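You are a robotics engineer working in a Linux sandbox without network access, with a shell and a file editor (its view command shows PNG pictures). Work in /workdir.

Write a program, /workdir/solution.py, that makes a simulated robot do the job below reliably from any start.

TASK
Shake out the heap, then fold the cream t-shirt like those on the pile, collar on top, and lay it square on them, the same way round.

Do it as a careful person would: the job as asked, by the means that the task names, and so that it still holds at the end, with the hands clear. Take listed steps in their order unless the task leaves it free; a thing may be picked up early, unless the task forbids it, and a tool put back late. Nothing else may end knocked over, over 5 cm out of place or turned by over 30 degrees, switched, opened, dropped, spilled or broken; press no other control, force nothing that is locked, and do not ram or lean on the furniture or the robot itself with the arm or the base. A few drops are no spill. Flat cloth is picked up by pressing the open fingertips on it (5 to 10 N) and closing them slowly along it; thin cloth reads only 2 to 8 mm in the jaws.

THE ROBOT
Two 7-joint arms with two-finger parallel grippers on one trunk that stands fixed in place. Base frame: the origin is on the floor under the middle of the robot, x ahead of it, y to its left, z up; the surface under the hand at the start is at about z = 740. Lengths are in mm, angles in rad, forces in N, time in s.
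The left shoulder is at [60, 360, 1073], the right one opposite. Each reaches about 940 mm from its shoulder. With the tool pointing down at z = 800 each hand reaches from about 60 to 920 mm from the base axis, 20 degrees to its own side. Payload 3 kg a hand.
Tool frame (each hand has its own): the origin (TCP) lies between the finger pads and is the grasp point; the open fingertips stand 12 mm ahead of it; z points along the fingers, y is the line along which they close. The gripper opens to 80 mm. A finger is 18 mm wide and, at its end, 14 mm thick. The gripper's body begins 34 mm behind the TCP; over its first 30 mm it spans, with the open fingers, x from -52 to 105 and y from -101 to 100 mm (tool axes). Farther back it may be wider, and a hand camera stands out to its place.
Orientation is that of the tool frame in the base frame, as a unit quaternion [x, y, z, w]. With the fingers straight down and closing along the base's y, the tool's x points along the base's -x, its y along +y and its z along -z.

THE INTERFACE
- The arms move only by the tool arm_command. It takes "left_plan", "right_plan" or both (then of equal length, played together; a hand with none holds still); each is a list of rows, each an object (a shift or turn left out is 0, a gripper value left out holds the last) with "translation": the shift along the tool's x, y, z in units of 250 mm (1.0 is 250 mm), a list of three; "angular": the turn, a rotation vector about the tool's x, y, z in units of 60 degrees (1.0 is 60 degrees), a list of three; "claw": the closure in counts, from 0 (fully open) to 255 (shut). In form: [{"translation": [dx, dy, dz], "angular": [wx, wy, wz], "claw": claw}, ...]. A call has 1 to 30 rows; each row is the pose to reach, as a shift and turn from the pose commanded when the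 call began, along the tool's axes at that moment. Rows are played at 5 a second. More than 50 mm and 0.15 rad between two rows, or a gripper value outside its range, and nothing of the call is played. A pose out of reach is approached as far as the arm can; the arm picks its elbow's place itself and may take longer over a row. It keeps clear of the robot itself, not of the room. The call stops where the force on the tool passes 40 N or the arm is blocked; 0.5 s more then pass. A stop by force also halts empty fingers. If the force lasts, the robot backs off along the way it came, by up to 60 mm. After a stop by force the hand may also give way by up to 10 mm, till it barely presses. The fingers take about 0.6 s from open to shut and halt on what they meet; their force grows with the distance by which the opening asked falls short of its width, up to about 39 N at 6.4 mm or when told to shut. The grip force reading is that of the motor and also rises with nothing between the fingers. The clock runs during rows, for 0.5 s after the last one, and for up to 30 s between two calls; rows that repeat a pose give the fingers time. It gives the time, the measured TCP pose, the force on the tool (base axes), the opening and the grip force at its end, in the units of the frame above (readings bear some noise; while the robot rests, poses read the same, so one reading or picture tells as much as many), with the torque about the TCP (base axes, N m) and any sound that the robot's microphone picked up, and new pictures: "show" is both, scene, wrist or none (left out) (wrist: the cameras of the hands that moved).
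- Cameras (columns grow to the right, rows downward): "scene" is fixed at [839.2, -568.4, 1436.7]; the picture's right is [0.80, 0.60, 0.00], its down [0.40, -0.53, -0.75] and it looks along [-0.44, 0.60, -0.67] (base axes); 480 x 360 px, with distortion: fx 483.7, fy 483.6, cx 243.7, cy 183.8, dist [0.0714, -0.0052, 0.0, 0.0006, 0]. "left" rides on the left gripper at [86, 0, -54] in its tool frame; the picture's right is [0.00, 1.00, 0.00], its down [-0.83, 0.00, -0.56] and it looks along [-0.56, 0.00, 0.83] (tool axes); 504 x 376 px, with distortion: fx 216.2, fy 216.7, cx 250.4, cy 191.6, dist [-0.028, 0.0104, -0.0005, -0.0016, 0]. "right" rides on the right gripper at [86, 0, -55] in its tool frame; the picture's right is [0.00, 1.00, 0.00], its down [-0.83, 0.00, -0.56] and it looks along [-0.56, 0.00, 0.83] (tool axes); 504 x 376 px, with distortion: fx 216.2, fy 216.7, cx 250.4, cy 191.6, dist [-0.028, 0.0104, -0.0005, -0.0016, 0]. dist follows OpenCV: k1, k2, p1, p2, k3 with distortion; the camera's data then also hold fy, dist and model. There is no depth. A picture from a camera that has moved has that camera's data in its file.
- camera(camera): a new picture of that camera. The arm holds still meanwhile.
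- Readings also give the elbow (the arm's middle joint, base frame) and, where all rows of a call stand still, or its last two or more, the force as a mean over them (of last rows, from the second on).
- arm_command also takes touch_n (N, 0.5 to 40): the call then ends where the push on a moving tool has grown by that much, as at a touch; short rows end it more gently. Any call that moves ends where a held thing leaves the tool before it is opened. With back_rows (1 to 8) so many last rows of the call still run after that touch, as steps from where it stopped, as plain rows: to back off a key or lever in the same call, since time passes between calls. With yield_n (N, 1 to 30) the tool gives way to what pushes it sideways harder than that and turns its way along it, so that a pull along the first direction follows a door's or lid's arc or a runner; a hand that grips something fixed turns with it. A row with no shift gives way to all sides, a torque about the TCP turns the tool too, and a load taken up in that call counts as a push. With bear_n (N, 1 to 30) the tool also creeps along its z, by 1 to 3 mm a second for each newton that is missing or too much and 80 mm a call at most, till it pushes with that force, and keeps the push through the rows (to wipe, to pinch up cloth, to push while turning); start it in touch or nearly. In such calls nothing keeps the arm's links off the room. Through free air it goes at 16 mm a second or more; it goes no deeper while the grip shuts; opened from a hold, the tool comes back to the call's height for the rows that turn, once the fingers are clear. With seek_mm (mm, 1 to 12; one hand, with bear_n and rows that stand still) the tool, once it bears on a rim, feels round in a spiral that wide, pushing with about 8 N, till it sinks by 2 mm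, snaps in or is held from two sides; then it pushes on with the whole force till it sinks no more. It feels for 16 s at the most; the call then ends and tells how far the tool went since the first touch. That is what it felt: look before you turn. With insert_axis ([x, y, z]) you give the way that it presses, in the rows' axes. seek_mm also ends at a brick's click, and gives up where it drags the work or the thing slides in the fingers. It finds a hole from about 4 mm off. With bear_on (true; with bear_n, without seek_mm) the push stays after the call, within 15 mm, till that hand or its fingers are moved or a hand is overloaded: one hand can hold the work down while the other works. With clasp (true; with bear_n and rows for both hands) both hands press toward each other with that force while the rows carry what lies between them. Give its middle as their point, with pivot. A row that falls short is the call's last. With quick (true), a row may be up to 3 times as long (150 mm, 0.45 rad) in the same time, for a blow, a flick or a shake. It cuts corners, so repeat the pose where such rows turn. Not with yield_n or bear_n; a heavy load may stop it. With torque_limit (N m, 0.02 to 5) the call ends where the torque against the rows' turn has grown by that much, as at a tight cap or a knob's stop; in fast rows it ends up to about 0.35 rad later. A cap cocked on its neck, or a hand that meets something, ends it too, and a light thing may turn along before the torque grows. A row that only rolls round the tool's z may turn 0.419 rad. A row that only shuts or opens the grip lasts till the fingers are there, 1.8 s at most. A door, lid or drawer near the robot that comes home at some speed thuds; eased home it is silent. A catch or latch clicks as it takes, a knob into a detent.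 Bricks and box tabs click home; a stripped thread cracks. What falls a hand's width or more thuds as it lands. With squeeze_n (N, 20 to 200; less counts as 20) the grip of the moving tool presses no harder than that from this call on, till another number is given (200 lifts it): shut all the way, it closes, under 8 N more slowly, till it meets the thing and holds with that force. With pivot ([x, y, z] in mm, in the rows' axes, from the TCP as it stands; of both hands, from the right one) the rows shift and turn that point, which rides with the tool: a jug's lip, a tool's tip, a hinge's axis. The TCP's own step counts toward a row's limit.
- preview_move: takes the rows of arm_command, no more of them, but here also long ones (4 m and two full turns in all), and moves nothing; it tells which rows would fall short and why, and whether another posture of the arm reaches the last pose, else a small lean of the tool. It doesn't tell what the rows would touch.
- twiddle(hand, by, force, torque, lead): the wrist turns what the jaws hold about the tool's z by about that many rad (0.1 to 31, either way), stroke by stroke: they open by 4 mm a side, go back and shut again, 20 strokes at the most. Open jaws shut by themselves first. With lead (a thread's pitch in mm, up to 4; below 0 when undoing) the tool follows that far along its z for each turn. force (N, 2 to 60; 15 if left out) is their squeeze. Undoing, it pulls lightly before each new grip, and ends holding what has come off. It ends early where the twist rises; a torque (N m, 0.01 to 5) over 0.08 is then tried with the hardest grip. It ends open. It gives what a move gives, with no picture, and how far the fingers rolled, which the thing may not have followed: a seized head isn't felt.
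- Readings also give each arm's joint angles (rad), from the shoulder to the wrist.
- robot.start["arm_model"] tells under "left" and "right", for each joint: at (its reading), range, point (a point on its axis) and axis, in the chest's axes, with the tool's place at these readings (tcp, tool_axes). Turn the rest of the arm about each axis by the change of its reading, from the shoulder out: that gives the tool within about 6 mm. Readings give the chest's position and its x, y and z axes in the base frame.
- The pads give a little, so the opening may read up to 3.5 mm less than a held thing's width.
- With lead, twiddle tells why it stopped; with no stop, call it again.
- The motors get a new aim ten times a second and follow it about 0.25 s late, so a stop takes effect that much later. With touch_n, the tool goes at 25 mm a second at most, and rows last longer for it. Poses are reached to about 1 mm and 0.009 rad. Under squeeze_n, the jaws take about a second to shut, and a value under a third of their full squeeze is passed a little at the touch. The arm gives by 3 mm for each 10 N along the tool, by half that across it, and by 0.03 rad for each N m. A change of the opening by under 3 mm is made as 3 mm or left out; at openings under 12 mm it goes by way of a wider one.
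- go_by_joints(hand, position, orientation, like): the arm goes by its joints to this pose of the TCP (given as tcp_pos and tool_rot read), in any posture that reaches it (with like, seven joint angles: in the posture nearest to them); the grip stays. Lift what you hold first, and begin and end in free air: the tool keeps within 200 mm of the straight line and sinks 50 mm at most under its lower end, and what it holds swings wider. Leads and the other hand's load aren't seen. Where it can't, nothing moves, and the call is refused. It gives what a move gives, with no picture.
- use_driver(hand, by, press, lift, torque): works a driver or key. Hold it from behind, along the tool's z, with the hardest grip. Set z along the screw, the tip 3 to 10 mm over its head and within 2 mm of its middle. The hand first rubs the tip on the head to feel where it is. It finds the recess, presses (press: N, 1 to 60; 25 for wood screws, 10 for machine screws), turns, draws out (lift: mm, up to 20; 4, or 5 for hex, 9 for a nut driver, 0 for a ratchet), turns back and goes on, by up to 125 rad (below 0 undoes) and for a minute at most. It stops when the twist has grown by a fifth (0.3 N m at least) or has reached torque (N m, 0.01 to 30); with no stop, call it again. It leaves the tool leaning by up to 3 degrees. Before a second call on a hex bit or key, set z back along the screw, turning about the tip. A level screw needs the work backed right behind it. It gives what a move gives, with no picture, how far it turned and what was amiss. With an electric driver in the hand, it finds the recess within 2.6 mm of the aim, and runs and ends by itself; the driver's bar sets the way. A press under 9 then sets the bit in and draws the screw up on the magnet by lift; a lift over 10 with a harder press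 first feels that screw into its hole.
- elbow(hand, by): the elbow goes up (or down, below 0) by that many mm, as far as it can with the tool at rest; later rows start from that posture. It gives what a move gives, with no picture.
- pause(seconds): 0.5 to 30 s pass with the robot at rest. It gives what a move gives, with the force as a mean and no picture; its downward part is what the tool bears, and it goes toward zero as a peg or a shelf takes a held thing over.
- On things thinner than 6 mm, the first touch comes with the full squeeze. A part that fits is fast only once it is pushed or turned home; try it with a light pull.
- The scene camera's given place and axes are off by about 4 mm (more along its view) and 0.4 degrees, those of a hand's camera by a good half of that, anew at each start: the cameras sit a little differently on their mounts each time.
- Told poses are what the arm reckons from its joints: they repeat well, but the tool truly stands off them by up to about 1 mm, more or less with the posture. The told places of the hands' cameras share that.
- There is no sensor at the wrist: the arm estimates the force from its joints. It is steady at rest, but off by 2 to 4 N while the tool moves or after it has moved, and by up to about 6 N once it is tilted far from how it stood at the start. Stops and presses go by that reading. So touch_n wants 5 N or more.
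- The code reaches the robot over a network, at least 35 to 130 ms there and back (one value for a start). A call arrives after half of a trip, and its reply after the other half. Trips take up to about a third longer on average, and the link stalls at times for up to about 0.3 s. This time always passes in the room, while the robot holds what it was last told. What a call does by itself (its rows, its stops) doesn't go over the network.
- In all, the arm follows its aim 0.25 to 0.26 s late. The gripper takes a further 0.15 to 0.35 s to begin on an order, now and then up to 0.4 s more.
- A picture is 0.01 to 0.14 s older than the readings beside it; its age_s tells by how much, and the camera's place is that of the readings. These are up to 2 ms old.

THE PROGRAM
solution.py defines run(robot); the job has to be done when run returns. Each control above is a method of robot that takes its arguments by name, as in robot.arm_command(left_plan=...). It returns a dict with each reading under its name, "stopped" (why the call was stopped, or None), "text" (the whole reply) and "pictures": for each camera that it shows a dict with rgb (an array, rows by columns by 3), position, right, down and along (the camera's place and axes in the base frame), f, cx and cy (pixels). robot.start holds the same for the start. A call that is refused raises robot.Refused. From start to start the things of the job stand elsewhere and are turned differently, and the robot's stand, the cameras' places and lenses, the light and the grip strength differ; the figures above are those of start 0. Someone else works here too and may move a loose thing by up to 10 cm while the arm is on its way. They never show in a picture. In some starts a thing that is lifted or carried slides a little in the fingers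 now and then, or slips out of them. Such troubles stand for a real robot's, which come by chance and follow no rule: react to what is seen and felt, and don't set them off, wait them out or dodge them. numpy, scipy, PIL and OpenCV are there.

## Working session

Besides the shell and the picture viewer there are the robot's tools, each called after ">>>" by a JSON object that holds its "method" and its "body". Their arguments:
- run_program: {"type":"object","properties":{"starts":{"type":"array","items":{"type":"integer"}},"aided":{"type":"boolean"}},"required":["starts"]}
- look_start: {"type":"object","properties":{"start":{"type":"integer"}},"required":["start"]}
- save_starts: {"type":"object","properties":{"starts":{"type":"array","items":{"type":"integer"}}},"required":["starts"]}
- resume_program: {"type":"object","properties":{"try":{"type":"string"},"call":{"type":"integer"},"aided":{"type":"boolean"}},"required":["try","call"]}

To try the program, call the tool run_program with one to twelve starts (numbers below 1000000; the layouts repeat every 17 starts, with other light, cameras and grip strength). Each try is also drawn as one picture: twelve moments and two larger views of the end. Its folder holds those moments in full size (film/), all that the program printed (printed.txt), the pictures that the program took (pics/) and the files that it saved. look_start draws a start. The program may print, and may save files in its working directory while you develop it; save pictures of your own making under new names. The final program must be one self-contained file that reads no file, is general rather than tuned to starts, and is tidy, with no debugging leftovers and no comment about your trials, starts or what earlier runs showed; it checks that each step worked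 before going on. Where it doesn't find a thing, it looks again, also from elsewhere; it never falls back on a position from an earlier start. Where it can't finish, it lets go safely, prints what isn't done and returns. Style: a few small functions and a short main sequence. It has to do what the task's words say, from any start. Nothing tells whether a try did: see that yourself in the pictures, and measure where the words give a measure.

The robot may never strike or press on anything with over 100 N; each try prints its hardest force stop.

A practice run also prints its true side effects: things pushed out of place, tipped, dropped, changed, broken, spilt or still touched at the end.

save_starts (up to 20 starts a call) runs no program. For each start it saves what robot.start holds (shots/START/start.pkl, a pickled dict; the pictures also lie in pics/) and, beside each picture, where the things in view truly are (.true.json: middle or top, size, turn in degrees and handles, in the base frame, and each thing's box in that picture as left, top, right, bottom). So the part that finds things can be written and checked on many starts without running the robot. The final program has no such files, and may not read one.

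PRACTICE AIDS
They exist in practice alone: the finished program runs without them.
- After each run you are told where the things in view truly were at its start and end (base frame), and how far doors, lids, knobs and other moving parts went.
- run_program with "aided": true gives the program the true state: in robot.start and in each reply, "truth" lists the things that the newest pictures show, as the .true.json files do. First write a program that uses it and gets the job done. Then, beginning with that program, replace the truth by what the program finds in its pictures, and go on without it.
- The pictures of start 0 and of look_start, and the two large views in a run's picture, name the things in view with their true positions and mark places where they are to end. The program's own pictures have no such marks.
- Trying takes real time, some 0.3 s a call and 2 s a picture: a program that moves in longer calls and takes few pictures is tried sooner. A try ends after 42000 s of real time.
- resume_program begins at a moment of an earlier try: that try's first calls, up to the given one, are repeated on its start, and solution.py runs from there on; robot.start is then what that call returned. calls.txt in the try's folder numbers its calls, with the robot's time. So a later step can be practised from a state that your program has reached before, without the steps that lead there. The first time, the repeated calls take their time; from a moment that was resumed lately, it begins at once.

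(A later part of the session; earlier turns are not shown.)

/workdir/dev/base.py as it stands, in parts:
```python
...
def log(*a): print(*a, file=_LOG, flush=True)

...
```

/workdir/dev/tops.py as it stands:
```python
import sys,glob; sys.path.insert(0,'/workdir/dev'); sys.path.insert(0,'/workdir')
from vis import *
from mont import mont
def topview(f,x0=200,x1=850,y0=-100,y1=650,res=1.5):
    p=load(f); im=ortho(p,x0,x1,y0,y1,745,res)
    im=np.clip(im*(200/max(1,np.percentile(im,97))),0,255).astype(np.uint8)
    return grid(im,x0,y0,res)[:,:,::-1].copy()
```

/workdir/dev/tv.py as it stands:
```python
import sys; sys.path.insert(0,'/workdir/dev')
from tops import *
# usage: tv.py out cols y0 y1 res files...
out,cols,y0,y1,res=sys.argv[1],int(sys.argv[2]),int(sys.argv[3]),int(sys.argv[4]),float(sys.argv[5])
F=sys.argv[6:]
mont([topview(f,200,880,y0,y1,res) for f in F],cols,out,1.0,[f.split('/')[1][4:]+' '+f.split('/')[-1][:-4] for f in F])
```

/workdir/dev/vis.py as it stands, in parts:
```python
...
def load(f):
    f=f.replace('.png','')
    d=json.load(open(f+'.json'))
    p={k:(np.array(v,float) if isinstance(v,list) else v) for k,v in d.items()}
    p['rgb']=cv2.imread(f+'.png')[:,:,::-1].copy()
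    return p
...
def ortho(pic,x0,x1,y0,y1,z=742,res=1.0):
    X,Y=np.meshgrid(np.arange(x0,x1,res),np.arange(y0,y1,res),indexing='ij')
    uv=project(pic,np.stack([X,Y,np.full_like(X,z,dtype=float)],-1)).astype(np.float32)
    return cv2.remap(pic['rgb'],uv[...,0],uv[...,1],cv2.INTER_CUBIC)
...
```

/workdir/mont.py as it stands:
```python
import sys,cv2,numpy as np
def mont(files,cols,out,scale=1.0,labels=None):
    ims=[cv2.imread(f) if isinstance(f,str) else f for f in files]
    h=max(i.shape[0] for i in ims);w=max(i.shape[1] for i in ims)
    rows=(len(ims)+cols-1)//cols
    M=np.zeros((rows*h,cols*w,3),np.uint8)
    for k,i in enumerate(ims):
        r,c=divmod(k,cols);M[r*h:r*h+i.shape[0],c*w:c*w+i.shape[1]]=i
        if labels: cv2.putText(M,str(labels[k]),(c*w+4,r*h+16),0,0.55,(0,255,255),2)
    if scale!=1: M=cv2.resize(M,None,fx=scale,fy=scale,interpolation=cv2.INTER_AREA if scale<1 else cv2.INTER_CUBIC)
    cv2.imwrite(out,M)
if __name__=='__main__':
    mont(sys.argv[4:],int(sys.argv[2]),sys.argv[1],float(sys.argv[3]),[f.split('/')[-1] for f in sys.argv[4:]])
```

View /tmp/a.png

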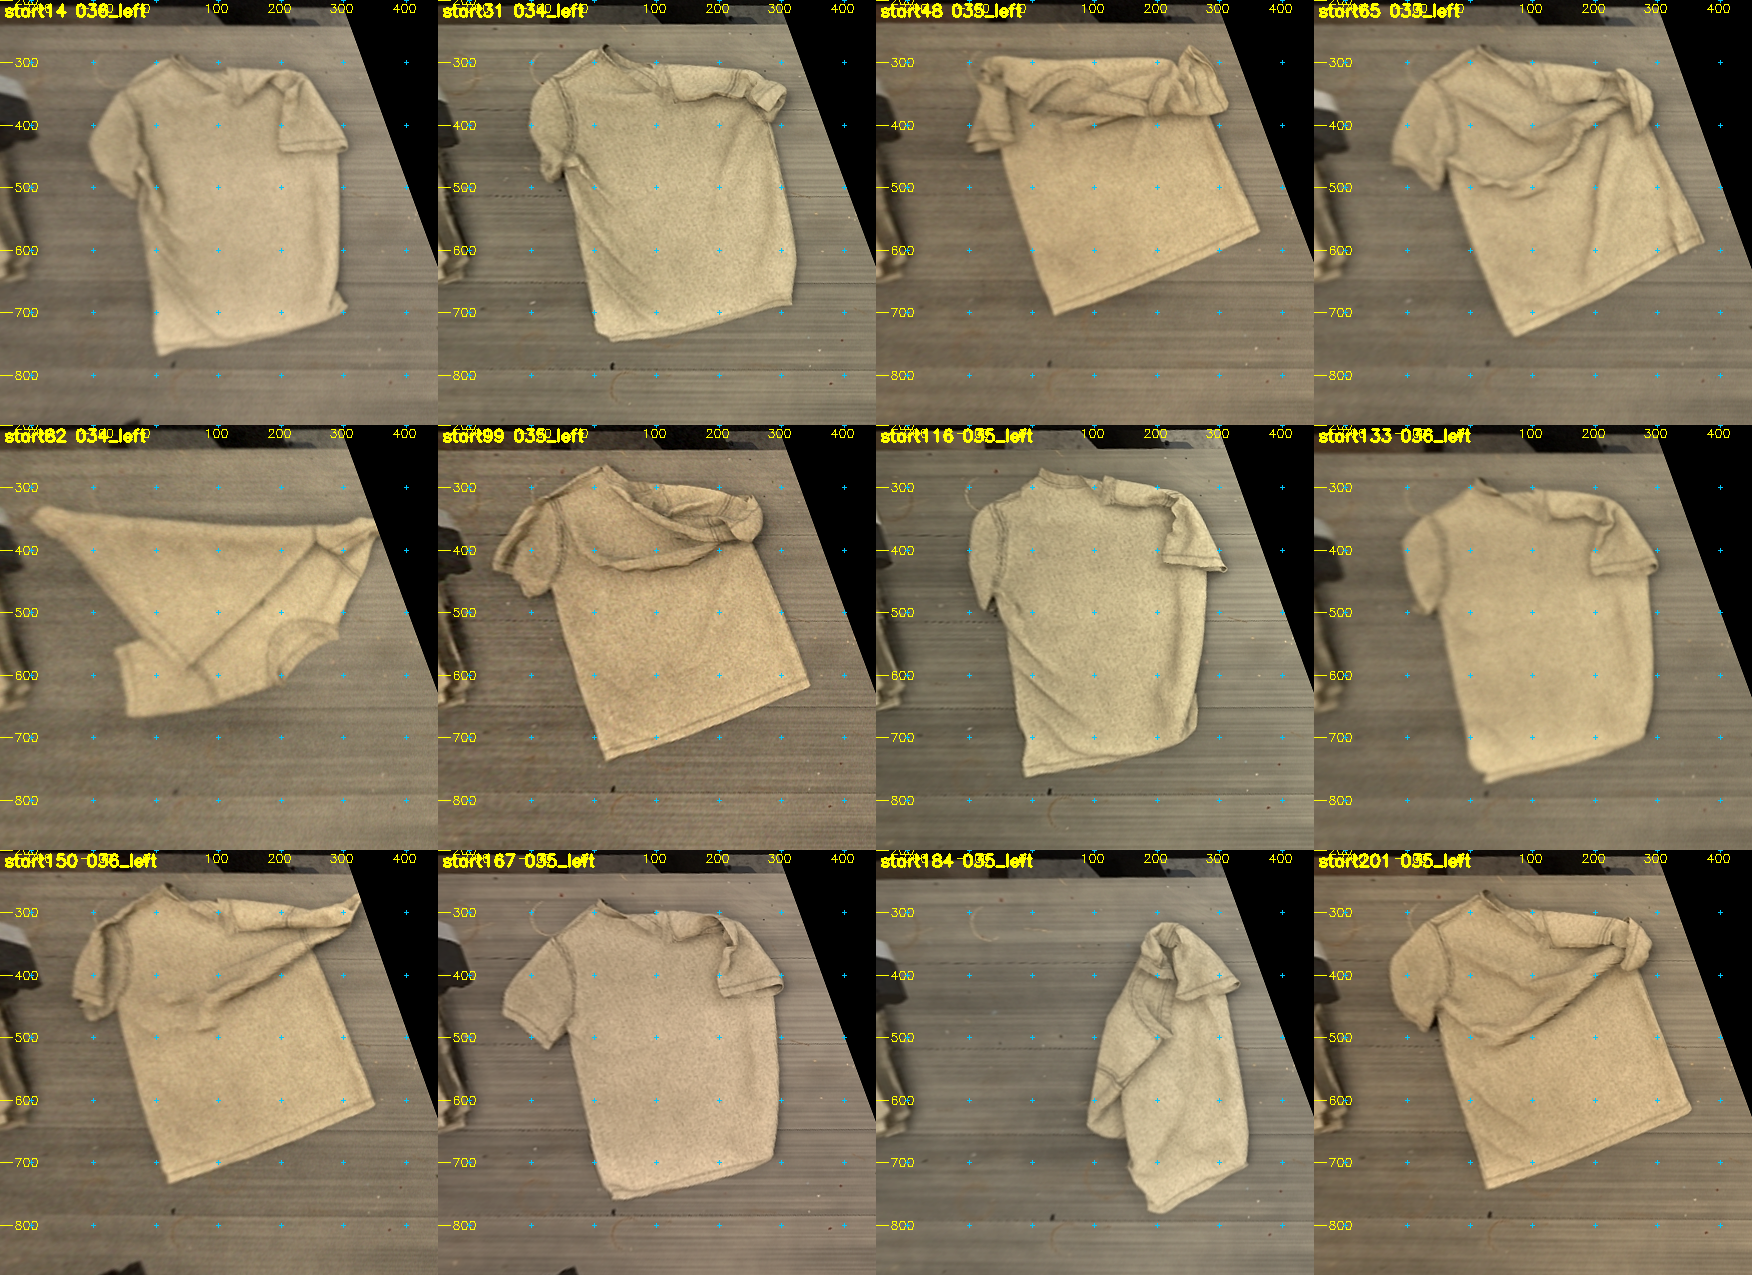

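View /tmp/b.png

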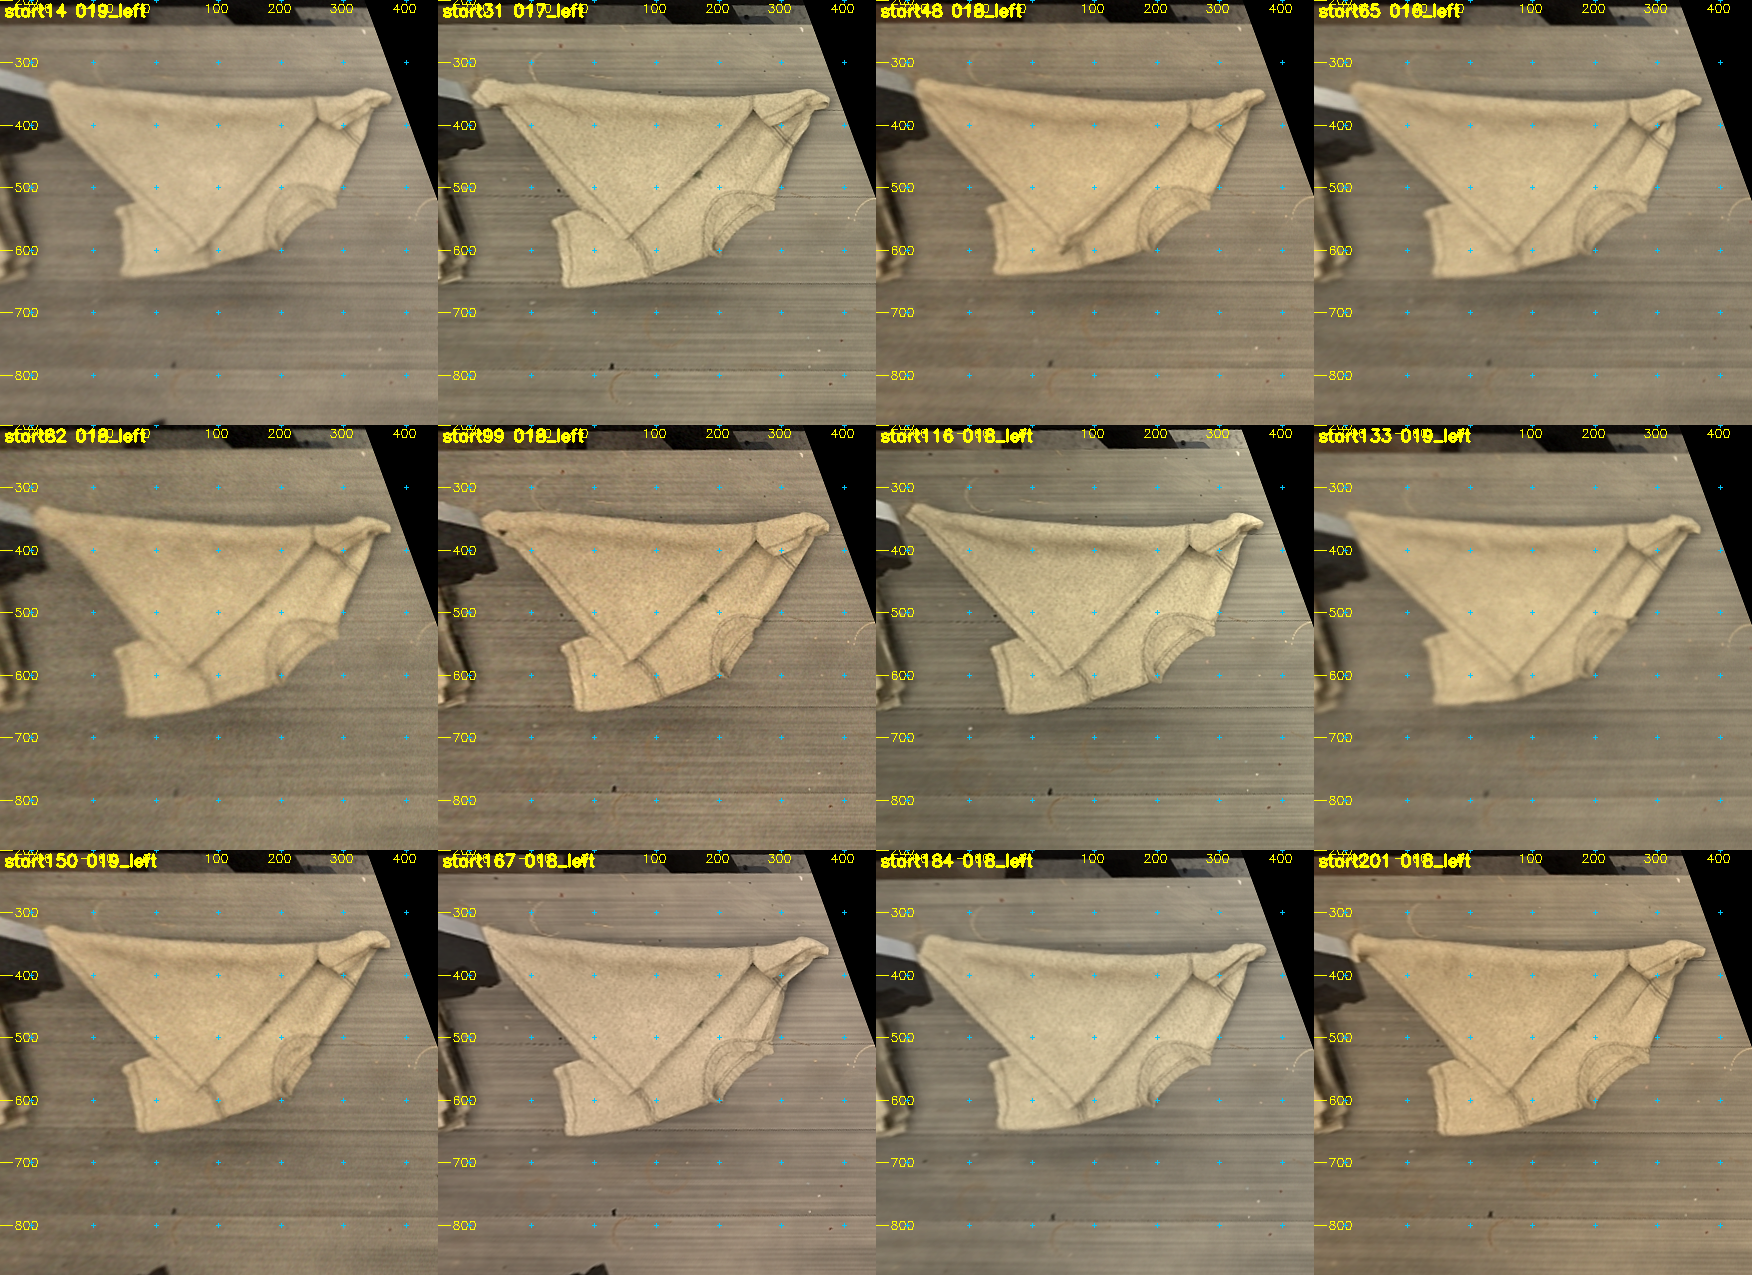

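```bash
cd /workdir; F=""; for n in 14 116 150 99; do L=($(ls runs/015_start$n/pics/*_left.png)); F="$F ${L[2]} ${L[3]} ${L[4]}"; done; python3 dev/tv.py /tmp/a.png 3 -250 450 1.6 $F;  sed -n '/^L /,$p' runs/015_start99/log.txt | cut -c1-200; sed -n '/^L /,$p' runs/015_start14/log.txt | cut -c1-200; grep -a -B3 -A3 stopped runs/015_start82/log.txt
```

```text
L 383.5638799470044 W 346.5905365124674
== side
[68.0 r25] l [601, 509, 1150] w80.0 g0.0 f[0.1, 0.7, 0.1] r [382, 220, 768] w38.7 g0.2 f[-0.1, 0.2, 2.9] 
[70.9 r77] r [386, 205, 762] w4.2 g23.0 f[2.0, 2.3, 6.9] 
[72.8 r123] l [564, 445, 900] w80.0 g0.0 f[-0.3, 1.6, 0.7] r [381, 323, 793] w3.5 g43.9 f[1.7, 0.9, -1.5] 
[74.4 r63] l [599, 333, 771] w32.0 g0.0 f[-0.8, 0.9, -0.4] 
[77.1 r111] l [603, 321, 755] w2.6 g43.5 f[-0.2, 2.4, 6.0] 
[80.3 r150] l [629, 228, 765] w2.6 g44.4 f[0.1, 1.0, 0.7] r [449, 98, 772] w3.2 g43.8 f[1.9, 2.5, 2.8] 
[81.7 r66] l [629, 228, 766] w25.6 g0.2 f[-0.5, 1.1, -0.3] r [449, 97, 772] w25.3 g0.0 f[2.0, 2.4, 2.4] 
[84.9 r61] l [520, 259, 1050] w80.0 g0.1 f[-1.5, 0.7, -0.2] r [520, -80, 1050] w80.0 g0.0 f[1.8, 2.1, 1.7] 
pic left
TRUTH [665, 262, 766] [705, 16, 751] [359, -72, 759] [452, 93, 777] [333, 169, 751] 0.57 800.0
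pic right
TRUTH [665, 262, 766] [705, 16, 751] [359, -72, 759] [452, 93, 777] [333, 169, 751] 0.57 800.0
== side
[88.7 r32] l [357, -63, 768] w39.0 g0.0 f[0.8, 1.5, 0.0] r [601, -330, 1151] w80.0 g0.1 f[-0.8, 1.3, 2.2] 
[91.4 r83] l [352, -47, 756] w4.2 g26.6 f[0.2, -0.8, 7.0] 
[93.5 r71] l [508, -98, 793] w3.5 g43.7 f[-0.3, 1.5, -1.2] r [718, -95, 899] w80.0 g0.1 f[-0.9, 0.9, 1.4] 
[96.4 r61] r [685, 16, 770] w32.0 g0.1 f[2.7, 2.2, 0.1] 
[97.6 r18] r [684, 16, 762] w32.0 g0.1 f[2.4, 2.0, 2.3]  right hand out of reach, approached as far as the arm can: row 1 (row 1: the arm would meet the robot's body; short by 2.0 mm and 0.0 rad)
[100.9 r78] l [442, 128, 770] w3.5 g44.3 f[-0.6, 0.9, 3.1] r [655, 112, 768] w0.0 g34.3 f[2.0, 0.3, 1.6] 
[102.4 r52] l [441, 128, 771] w25.6 g0.0 f[-1.1, 3.0, 1.5] r [655, 112, 769] w25.0 g0.1 f[1.5, 1.3, 1.7] 
[105.7 r25] l [519, 260, 1050] w79.7 g0.0 f[-0.3, 2.4, 0.4] r [518, -80, 1049] w80.0 g0.0 f[1.5, 2.0, 0.6] 
unwind right [-0.87, 0.97, 1.75, 2.07, -0.97, 1.43, -0.01] [0.272, -0.016, 0.278, 2.147, -0.002, 1.002, -0.668] 4.0
pic left
TRUTH [666, 257, 766] [717, 23, 751] [439, 154, 775] [480, 80, 775] [355, 50, 744] 0.43 792.0
pic right
TRUTH [666, 257, 766] [717, 23, 751] [439, 154, 775] [480, 80, 775] [355, 50, 744] 0.43 792.0
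== collar
[112.1 r10] l [347, 137, 772] w54.7 g0.1 f[-1.0, 2.4, -0.1] r [396, -28, 774] w54.1 g0.1 f[-0.6, 1.5, 1.3] 
[114.3 r29] l [371, 145, 757] w0.0 g34.4 f[-1.5, 1.6, 0.4] r [419, -20, 755] w0.0 g30.2 f[0.5, -0.4, 0.4] 
[117.4 r18] l [618, 219, 782] w0.0 g33.9 f[0.1, 0.8, 0.9] r [668, 54, 783] w0.0 g30.4 f[3.2, 1.1, 0.7] 
[118.8 r20] l [618, 219, 783] w30.1 g0.2 f[-0.3, 0.4, 0.6] r [668, 55, 784] w30.1 g0.1 f[2.3, 1.6, 1.5] 
[121.8 r18] l [562, 259, 1080] w80.0 g0.0 f[-1.7, 0.7, 0.2] r [561, -79, 1080] w80.0 g0.0 f[1.2, 1.1, 2.1] 
pic left
TRUTH [667, 257, 764] [717, 23, 751] [440, 155, 776] [480, 80, 775] [355, 51, 744] 0.44 792.0
pic right
TRUTH [667, 257, 764] [717, 23, 751] [440, 155, 776] [480, 80, 775] [355, 51, 744] 0.44 792.0
== carry
spine [355.13907066  50.04225171]
[125.2 r11] l [341, 132, 776] w54.7 g0.0 f[-1.0, 0.6, 0.6] r [387, -28, 777] w54.7 g0.1 f[1.1, 1.4, -0.4] 
[127.3 r28] l [362, 140, 761] w0.0 g33.6 f[-1.0, 1.2, 1.3] r [410, -20, 759] w0.0 g33.5 f[2.0, 0.1, 0.7] 
[129.9 r12] l [531, 192, 1071] w0.0 g33.6 f[-2.1, 2.7, 1.1] r [582, 30, 1070] w0.0 g33.4 f[0.6, 2.3, 1.1] 
[133.2 r6] l [655, -218, 1070] w0.0 g33.6 f[-1.4, 1.2, -0.4] r [690, -382, 1069] w0.0 g33.5 f[2.3, 2.8, 0.9] 
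pic scene
TRUTH [667, 257, 764] [717, 23, 751] [440, 155, 776] [480, 80, 775] [355, 51, 744] 0.44 792.0
[136.8 r7] l [437, -262, 814] w0.0 g34.5 f[-0.7, 1.3, -0.9] r [472, -428, 815] w0.0 g33.6 f[1.3, 0.5, 2.2] 
== end
[138.2 r3] l [438, -262, 815] w40.0 g0.1 f[-0.3, 1.3, -0.8] r [472, -428, 816] w40.0 g0.1 f[2.7, 1.3, 1.2] 
[140.4 r4] l [538, -80, 1051] w80.0 g0.0 f[-0.2, -0.9, -0.3] r [539, -420, 1050] w80.0 g0.0 f[2.1, 2.9, 0.8] 
pic left
TRUTH [667, 257, 764] [717, 23, 751] [440, 155, 776] [480, 80, 775] [355, 51, 744] 0.44 792.0
pic right
TRUTH [667, 257, 764] [717, 23, 751] [440, 155, 776] [480, 80, 775] [355, 51, 744] 0.44 792.0
L 400.5053058325195 W 264.26123438749016
== side
[67.6 r15] l [600, 510, 1151] w79.9 g0.0 f[-0.5, -0.9, 2.7] r [434, 186, 770] w40.1 g0.1 f[-0.7, 0.3, -0.2] 
[69.8 r50] r [438, 171, 757] w4.8 g13.2 f[0.4, 3.5, 8.3] 
[71.7 r34] l [668, 371, 900] w79.9 g0.0 f[0.6, 2.4, 2.2] r [444, 317, 792] w4.8 g12.5 f[0.1, 0.0, 0.9] 
[73.4 r38] l [682, 255, 770] w31.7 g0.1 f[0.1, -0.6, 2.9] 
[76.3 r109] l [684, 244, 757] w4.3 g43.9 f[-0.8, 1.5, 6.3] 
[79.3 r165] l [685, 228, 771] w4.3 g44.4 f[-0.5, -0.9, 2.5] r [478, 84, 784] w4.8 g12.5 f[0.9, 1.7, 2.5] 
[80.3 r47] l [686, 228, 772] w25.2 g0.1 f[0.8, 0.2, 1.3] r [477, 84, 786] w24.7 g0.0 f[1.5, 1.6, 1.0] 
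[83.4 r70] l [519, 259, 1050] w79.9 g0.2 f[-1.4, 1.6, 0.9] r [521, -79, 1050] w79.9 g0.1 f[-0.2, 0.6, 0.6] 
pic left
TRUTH [707, 255, 742] [672, 44, 750] [407, 2, 751] [484, 92, 779] [384, 173, 757] 0.38 817.0
pic right
TRUTH [707, 255, 742] [672, 44, 750] [407, 2, 751] [484, 92, 779] [384, 173, 757] 0.38 817.0
== side
[86.6 r24] l [407, 12, 769] w40.1 g0.1 f[1.6, 0.5, 3.1] r [601, -330, 1150] w79.9 g0.0 f[0.6, 2.0, 0.2] 
[89.3 r112] l [403, 29, 756] w3.4 g14.0 f[0.8, -1.0, 2.9] 
[91.5 r87] l [506, -118, 797] w3.1 g14.3 f[-2.1, 1.4, 1.9] r [667, -67, 901] w79.9 g0.0 f[0.3, 0.1, 1.1] 
[93.8 r75] r [651, 47, 770] w31.9 g0.1 f[1.1, 0.1, 0.6] 
[95.4 r50] r [652, 48, 758] w31.9 g0.1 f[-0.4, -0.5, 1.9]  right hand out of reach, approached as far as the arm can: row 2 (row 2: the arm would meet the robot's body; short by 4.0 mm and 0.0 rad)
[96.1 r23] l [507, -118, 796] w3.1 g13.6 f[1.5, 0.4, 2.4] r [652, 47, 758] w1.9 g43.8 f[0.7, 0.1, 1.5] stopped in row 1 (left hand): the arm was blocked (arm near the other arm); the commanded 
[97.6 r43] l [507, -118, 797] w25.2 g0.2 f[1.4, -1.1, 2.7] r [652, 47, 759] w25.0 g0.1 f[1.0, 0.4, 0.2] 
[98.3 r20] l [507, -118, 807] w25.2 g0.2 f[-0.1, -0.8, 3.3] r [652, 47, 804] w25.0 g0.0 f[0.6, 0.9, 0.1]  left hand out of reach, approached as far as the arm can: row 1 (row 1: the arm would meet the
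pic left
TRUTH [635, 263, 742] [737, 69, 744] [543, -139, 749] [568, -3, 777] [438, -12, 756] 0.39 815.0
pic right
TRUTH [635, 263, 742] [737, 69, 744] [543, -139, 749] [568, -3, 777] [438, -12, 756] 0.39 815.0
== collar
[99.9 r23] l [496, -85, 811] w75.6 g0.0 f[-1.2, -1.5, 0.9] r [625, 27, 809] w75.6 g0.1 f[-0.2, 0.1, 0.0]  right hand out of reach, approached as far as the arm can: row 2 (row 2: the arm would meet th
TRUTH [588, 45, 746] [350, -188, 744] [663, -33, 748] [363, 372, 753] [569, 234, 742] 0.6 778.0
== shoulders
[40.1 r25] l [448, 294, 770] w35.0 g0.1 f[0.6, -0.8, -1.0] r [624, 140, 770] w35.0 g0.0 f[0.3, 0.8, -0.2] 
[41.5 r61] l [451, 293, 755] w35.0 g0.1 f[1.9, -2.0, 1.8] r [624, 141, 756] w35.0 g0.0 f[0.2, 1.0, 1.3] stopped in row 4 (left hand): the force on the tool passed its limit at 58 N (the readings
[45.3 r58] l [561, 192, 1288] w0.0 g27.0 f[-0.2, -0.3, -0.8] r [561, -14, 1289] w0.0 g26.9 f[0.9, 1.4, -0.6] 
[46.6 r5] l [560, 208, 1290] w0.0 g27.4 f[-0.3, -2.1, -0.3] r [560, -29, 1290] w0.0 g26.6 f[0.6, 1.6, -1.0] 
half 115.45
```

View /tmp/a.png

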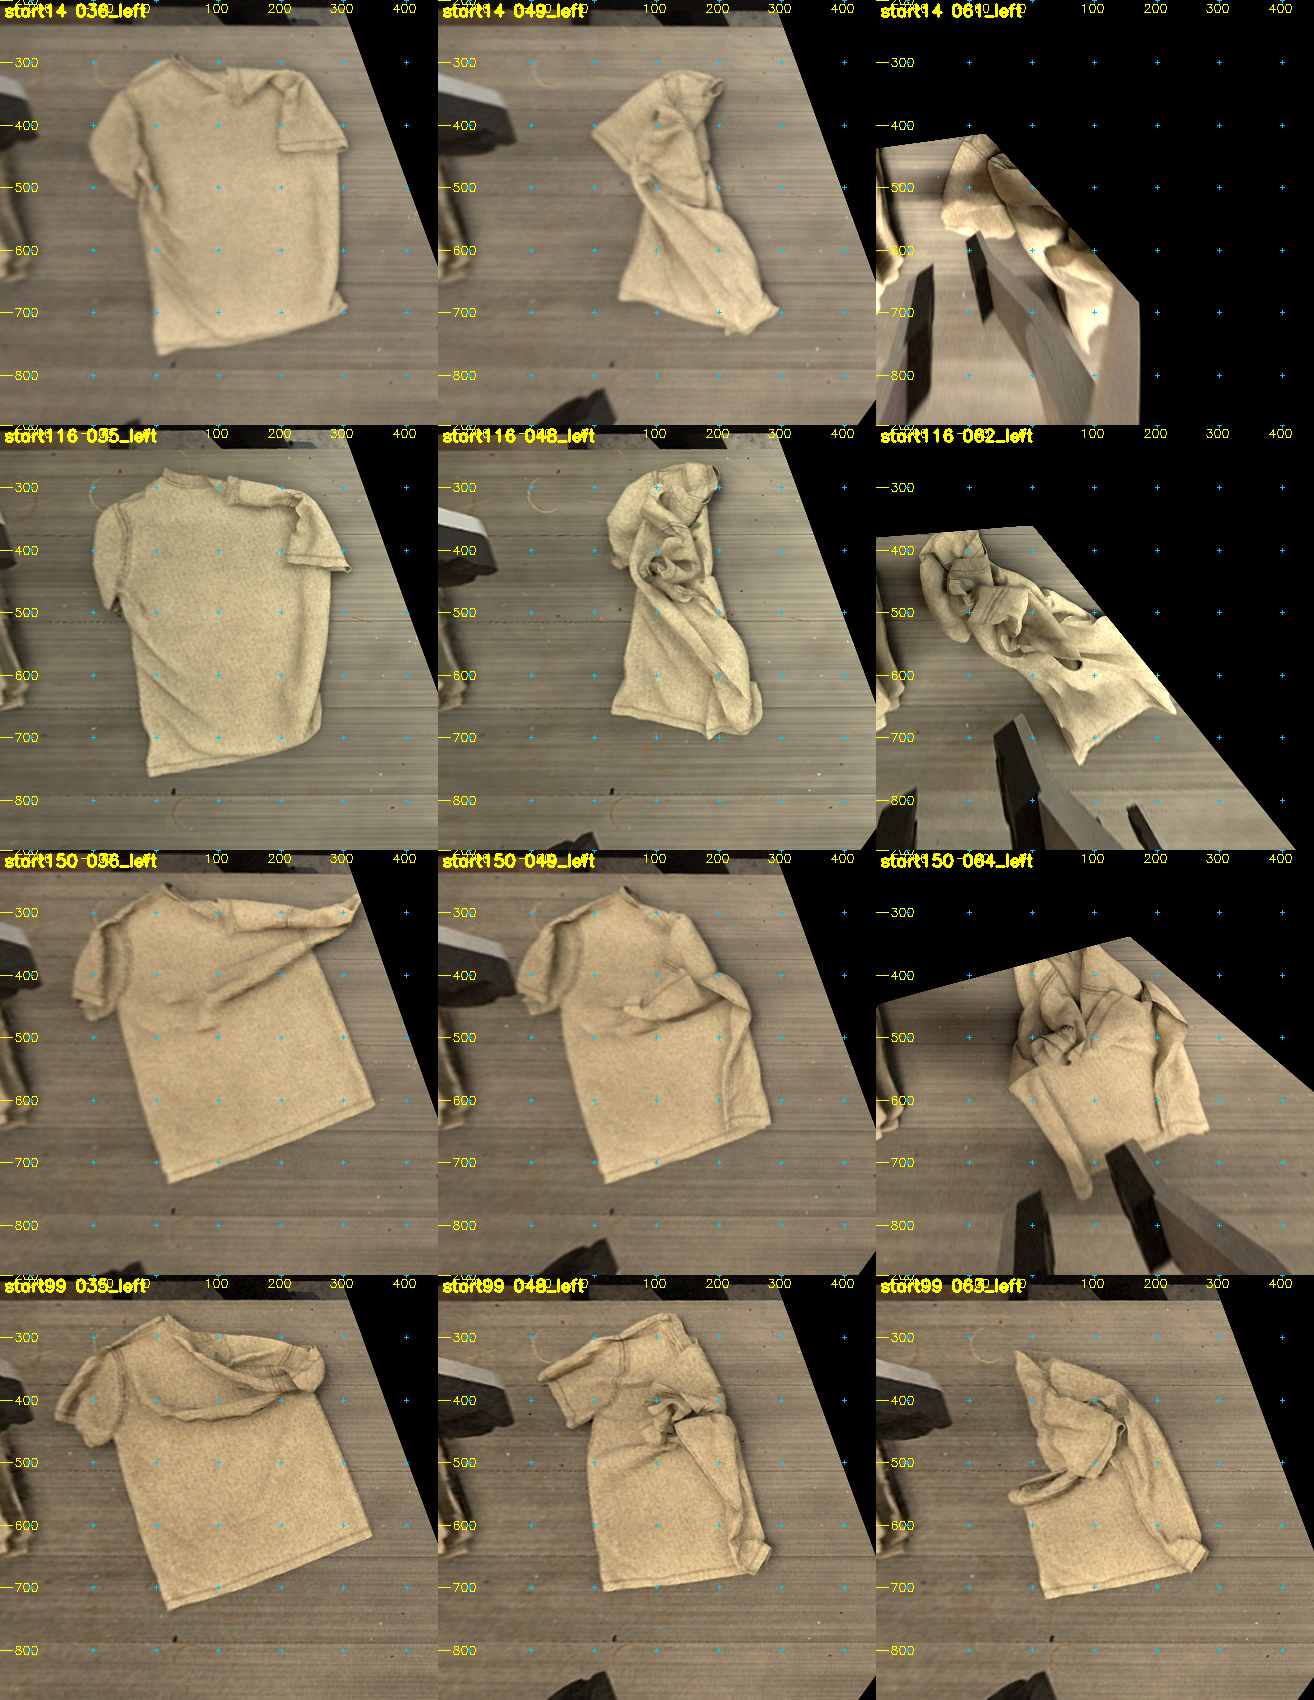

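```bash
cd /workdir; python3 - <<'EOF'
import re
t=open('runs/015_start31/text.txt').read().split('----')
for b in t[5:8]:
    print('\n'.join(l for l in b.split('\n') if not re.match(r'(left|chest|right_(tool|elbow|joint|moment))',l))[:900]); print('..')
t=open('runs/015_start82/text.txt').read()
i=t.find('stopped'); print(t[i-200:i+600])
EOF
cat runs/015_start31/calls.txt | cut -c1-160 | head -30
python3 dev/tv.py /tmp/a.png 2 -220 400 0.7 runs/015_start116/pics/018_left.png runs/015_start116/pics/019_right.png
```

```text
clock: 18.0
right_tcp_pos: [522.2, 104.6, 1052.9]
right_contact_force: [0.5, -1.0, -0.4]
right_width: 79.9
right_finger_force: 0.1
right joints allow a turn about the tool's z of: [4.538, -1.047]

..

clock: 23.6
right_tcp_pos: [522.4, 104.4, 1053.4]
right_contact_force: [1.6, -0.6, -0.9]
right_mean force: [1.6, -0.77, -0.71]
right_width: 3.3
right_finger_force: 8.5
right joints allow a turn about the tool's z of: [4.538, -1.047]

..

clock: 29.5
right_tcp_pos: [365.4, -167.1, 774.6]
right_contact_force: [1.8, 0.4, 0.0]
right_width: 3.3
right_finger_force: 8.9
right joints allow a turn about the tool's z of: [4.189, -3.491]

..
ts allow a turn about the tool's z of: [3.491, -2.793]
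chest position: [-0.3, -0.0, 1073.1]
chest axes: [[1.0, 0.0, 0.0004], [0.0, 1.0, 0.0], [-0.0004, 0.0, 1.0]]
stops so far: 1, the hardest at 58 N
stopped in row 4 (left hand): the force on the tool passed its limit at 58 N (the readings are from after the stop); the commanded pose is now the measured one 
----
clock: 45.3
left_tcp_pos: [561.0, 191.9, 1288.5]
left_tool_rot: [0.698, 0.695, -0.123, 0.122]
left_contact_force: [-0.2, -0.3, -0.8]
left_moment: [0.1, -0.06, 0.01]
left_width: 0.0
left_finger_force: 27.0
left_joint angles: [0.531, -0.145, -0.304, 1.716, 0.297, 1.489, -1.358]
left_elbow: [100.0, 365.0, 1397.1]
right_tcp_pos: [560.7, -13.6, 1288.6]
right_tool_rot: [-0.696, 0.696, 0.123, 0.123]
right_contact_force: [0.9, 1.4, -0.6]

1 3.9 s arm_command
2 4.7 s arm_command
3 6.8 s arm_command
4 13.0 s arm_command
5 14.8 s arm_command
6 14.9 s camera
7 18.0 s arm_command
8 23.6 s arm_command
9 29.5 s arm_command
10 30.5 s arm_command
11 33.3 s arm_command
12 33.4 s camera
13 33.4 s camera
14 36.1 s arm_command
15 38.3 s arm_command
16 42.2 s arm_command
17 43.4 s arm_command
18 46.1 s arm_command
19 46.2 s camera
20 51.4 s arm_command
21 52.8 s arm_command
22 56.1 s arm_command
23 58.1 s go_by_joints
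24 60.4 s go_by_joints
25 60.4 s camera
26 60.5 s camera
```

View /tmp/a.png

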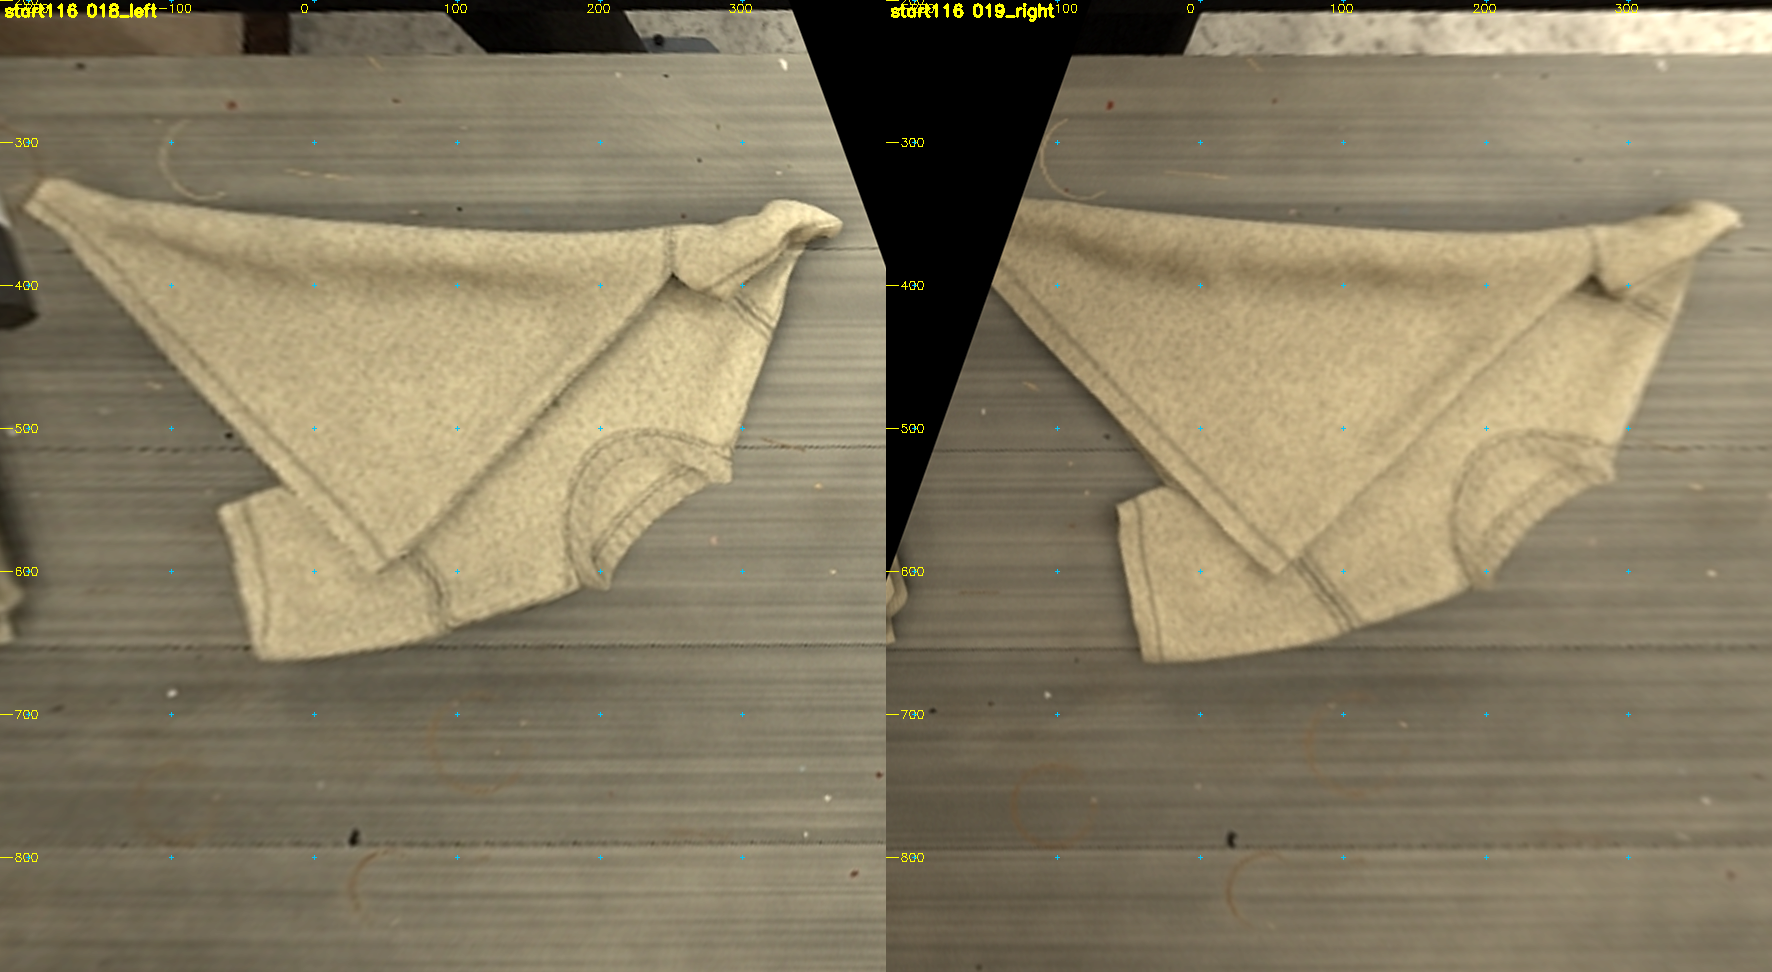

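```bash
cd /workdir; cat dev/tops.py; cat > /tmp/t1.py <<'EOF'
import sys; sys.path.insert(0,'/workdir/dev'); sys.path.insert(0,'/workdir')
from vis import *; from mont import mont
ims=[]
for n in (14,48,82,116,167,184):
    f=sorted(glob.glob(f'/workdir/runs/015_start{n}/pics/*_left.png'))[2]
    p=load(f); o=ortho(p,200,900,-450,500,742,2.5).astype(np.float32)
    ok=o.sum(2)>0
    L=np.log(cv2.GaussianBlur(o,(0,0),1.0)+2)
    sel=ok.copy(); sel[:30]=0
    m=np.median(L[sel],0); D=L-m
    y=(D[...,0]+D[...,1])/2-D[...,2]; lum=D.mean(2)
    g=lambda a,lo,hi: cv2.applyColorMap(np.clip((a-lo)/(hi-lo)*255,0,255).astype(np.uint8),cv2.COLORMAP_TURBO)
    ims+=[o[...,::-1].astype(np.uint8),g(y,-.1,.3),g(lum,-.5,.7),g(D[...,0]-D[...,1],-.1,.15)]
    print(n,np.exp(m).round())
mont(ims,4,'/tmp/a.png')
EOF
python3 /tmp/t1.py
```

```text
import sys,glob; sys.path.insert(0,'/workdir/dev'); sys.path.insert(0,'/workdir')
from vis import *
from mont import mont
def topview(f,x0=200,x1=850,y0=-100,y1=650,res=1.5):
    p=load(f); im=ortho(p,x0,x1,y0,y1,745,res)
    im=np.clip(im*(200/max(1,np.percentile(im,97))),0,255).astype(np.uint8)
    return grid(im,x0,y0,res)[:,:,::-1].copy()
14 [118. 108.  92.]
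48 [92. 82. 66.]
82 [105.  95.  77.]
116 [102.  96.  80.]
167 [130. 116. 100.]
184 [101.  94.  81.]
```

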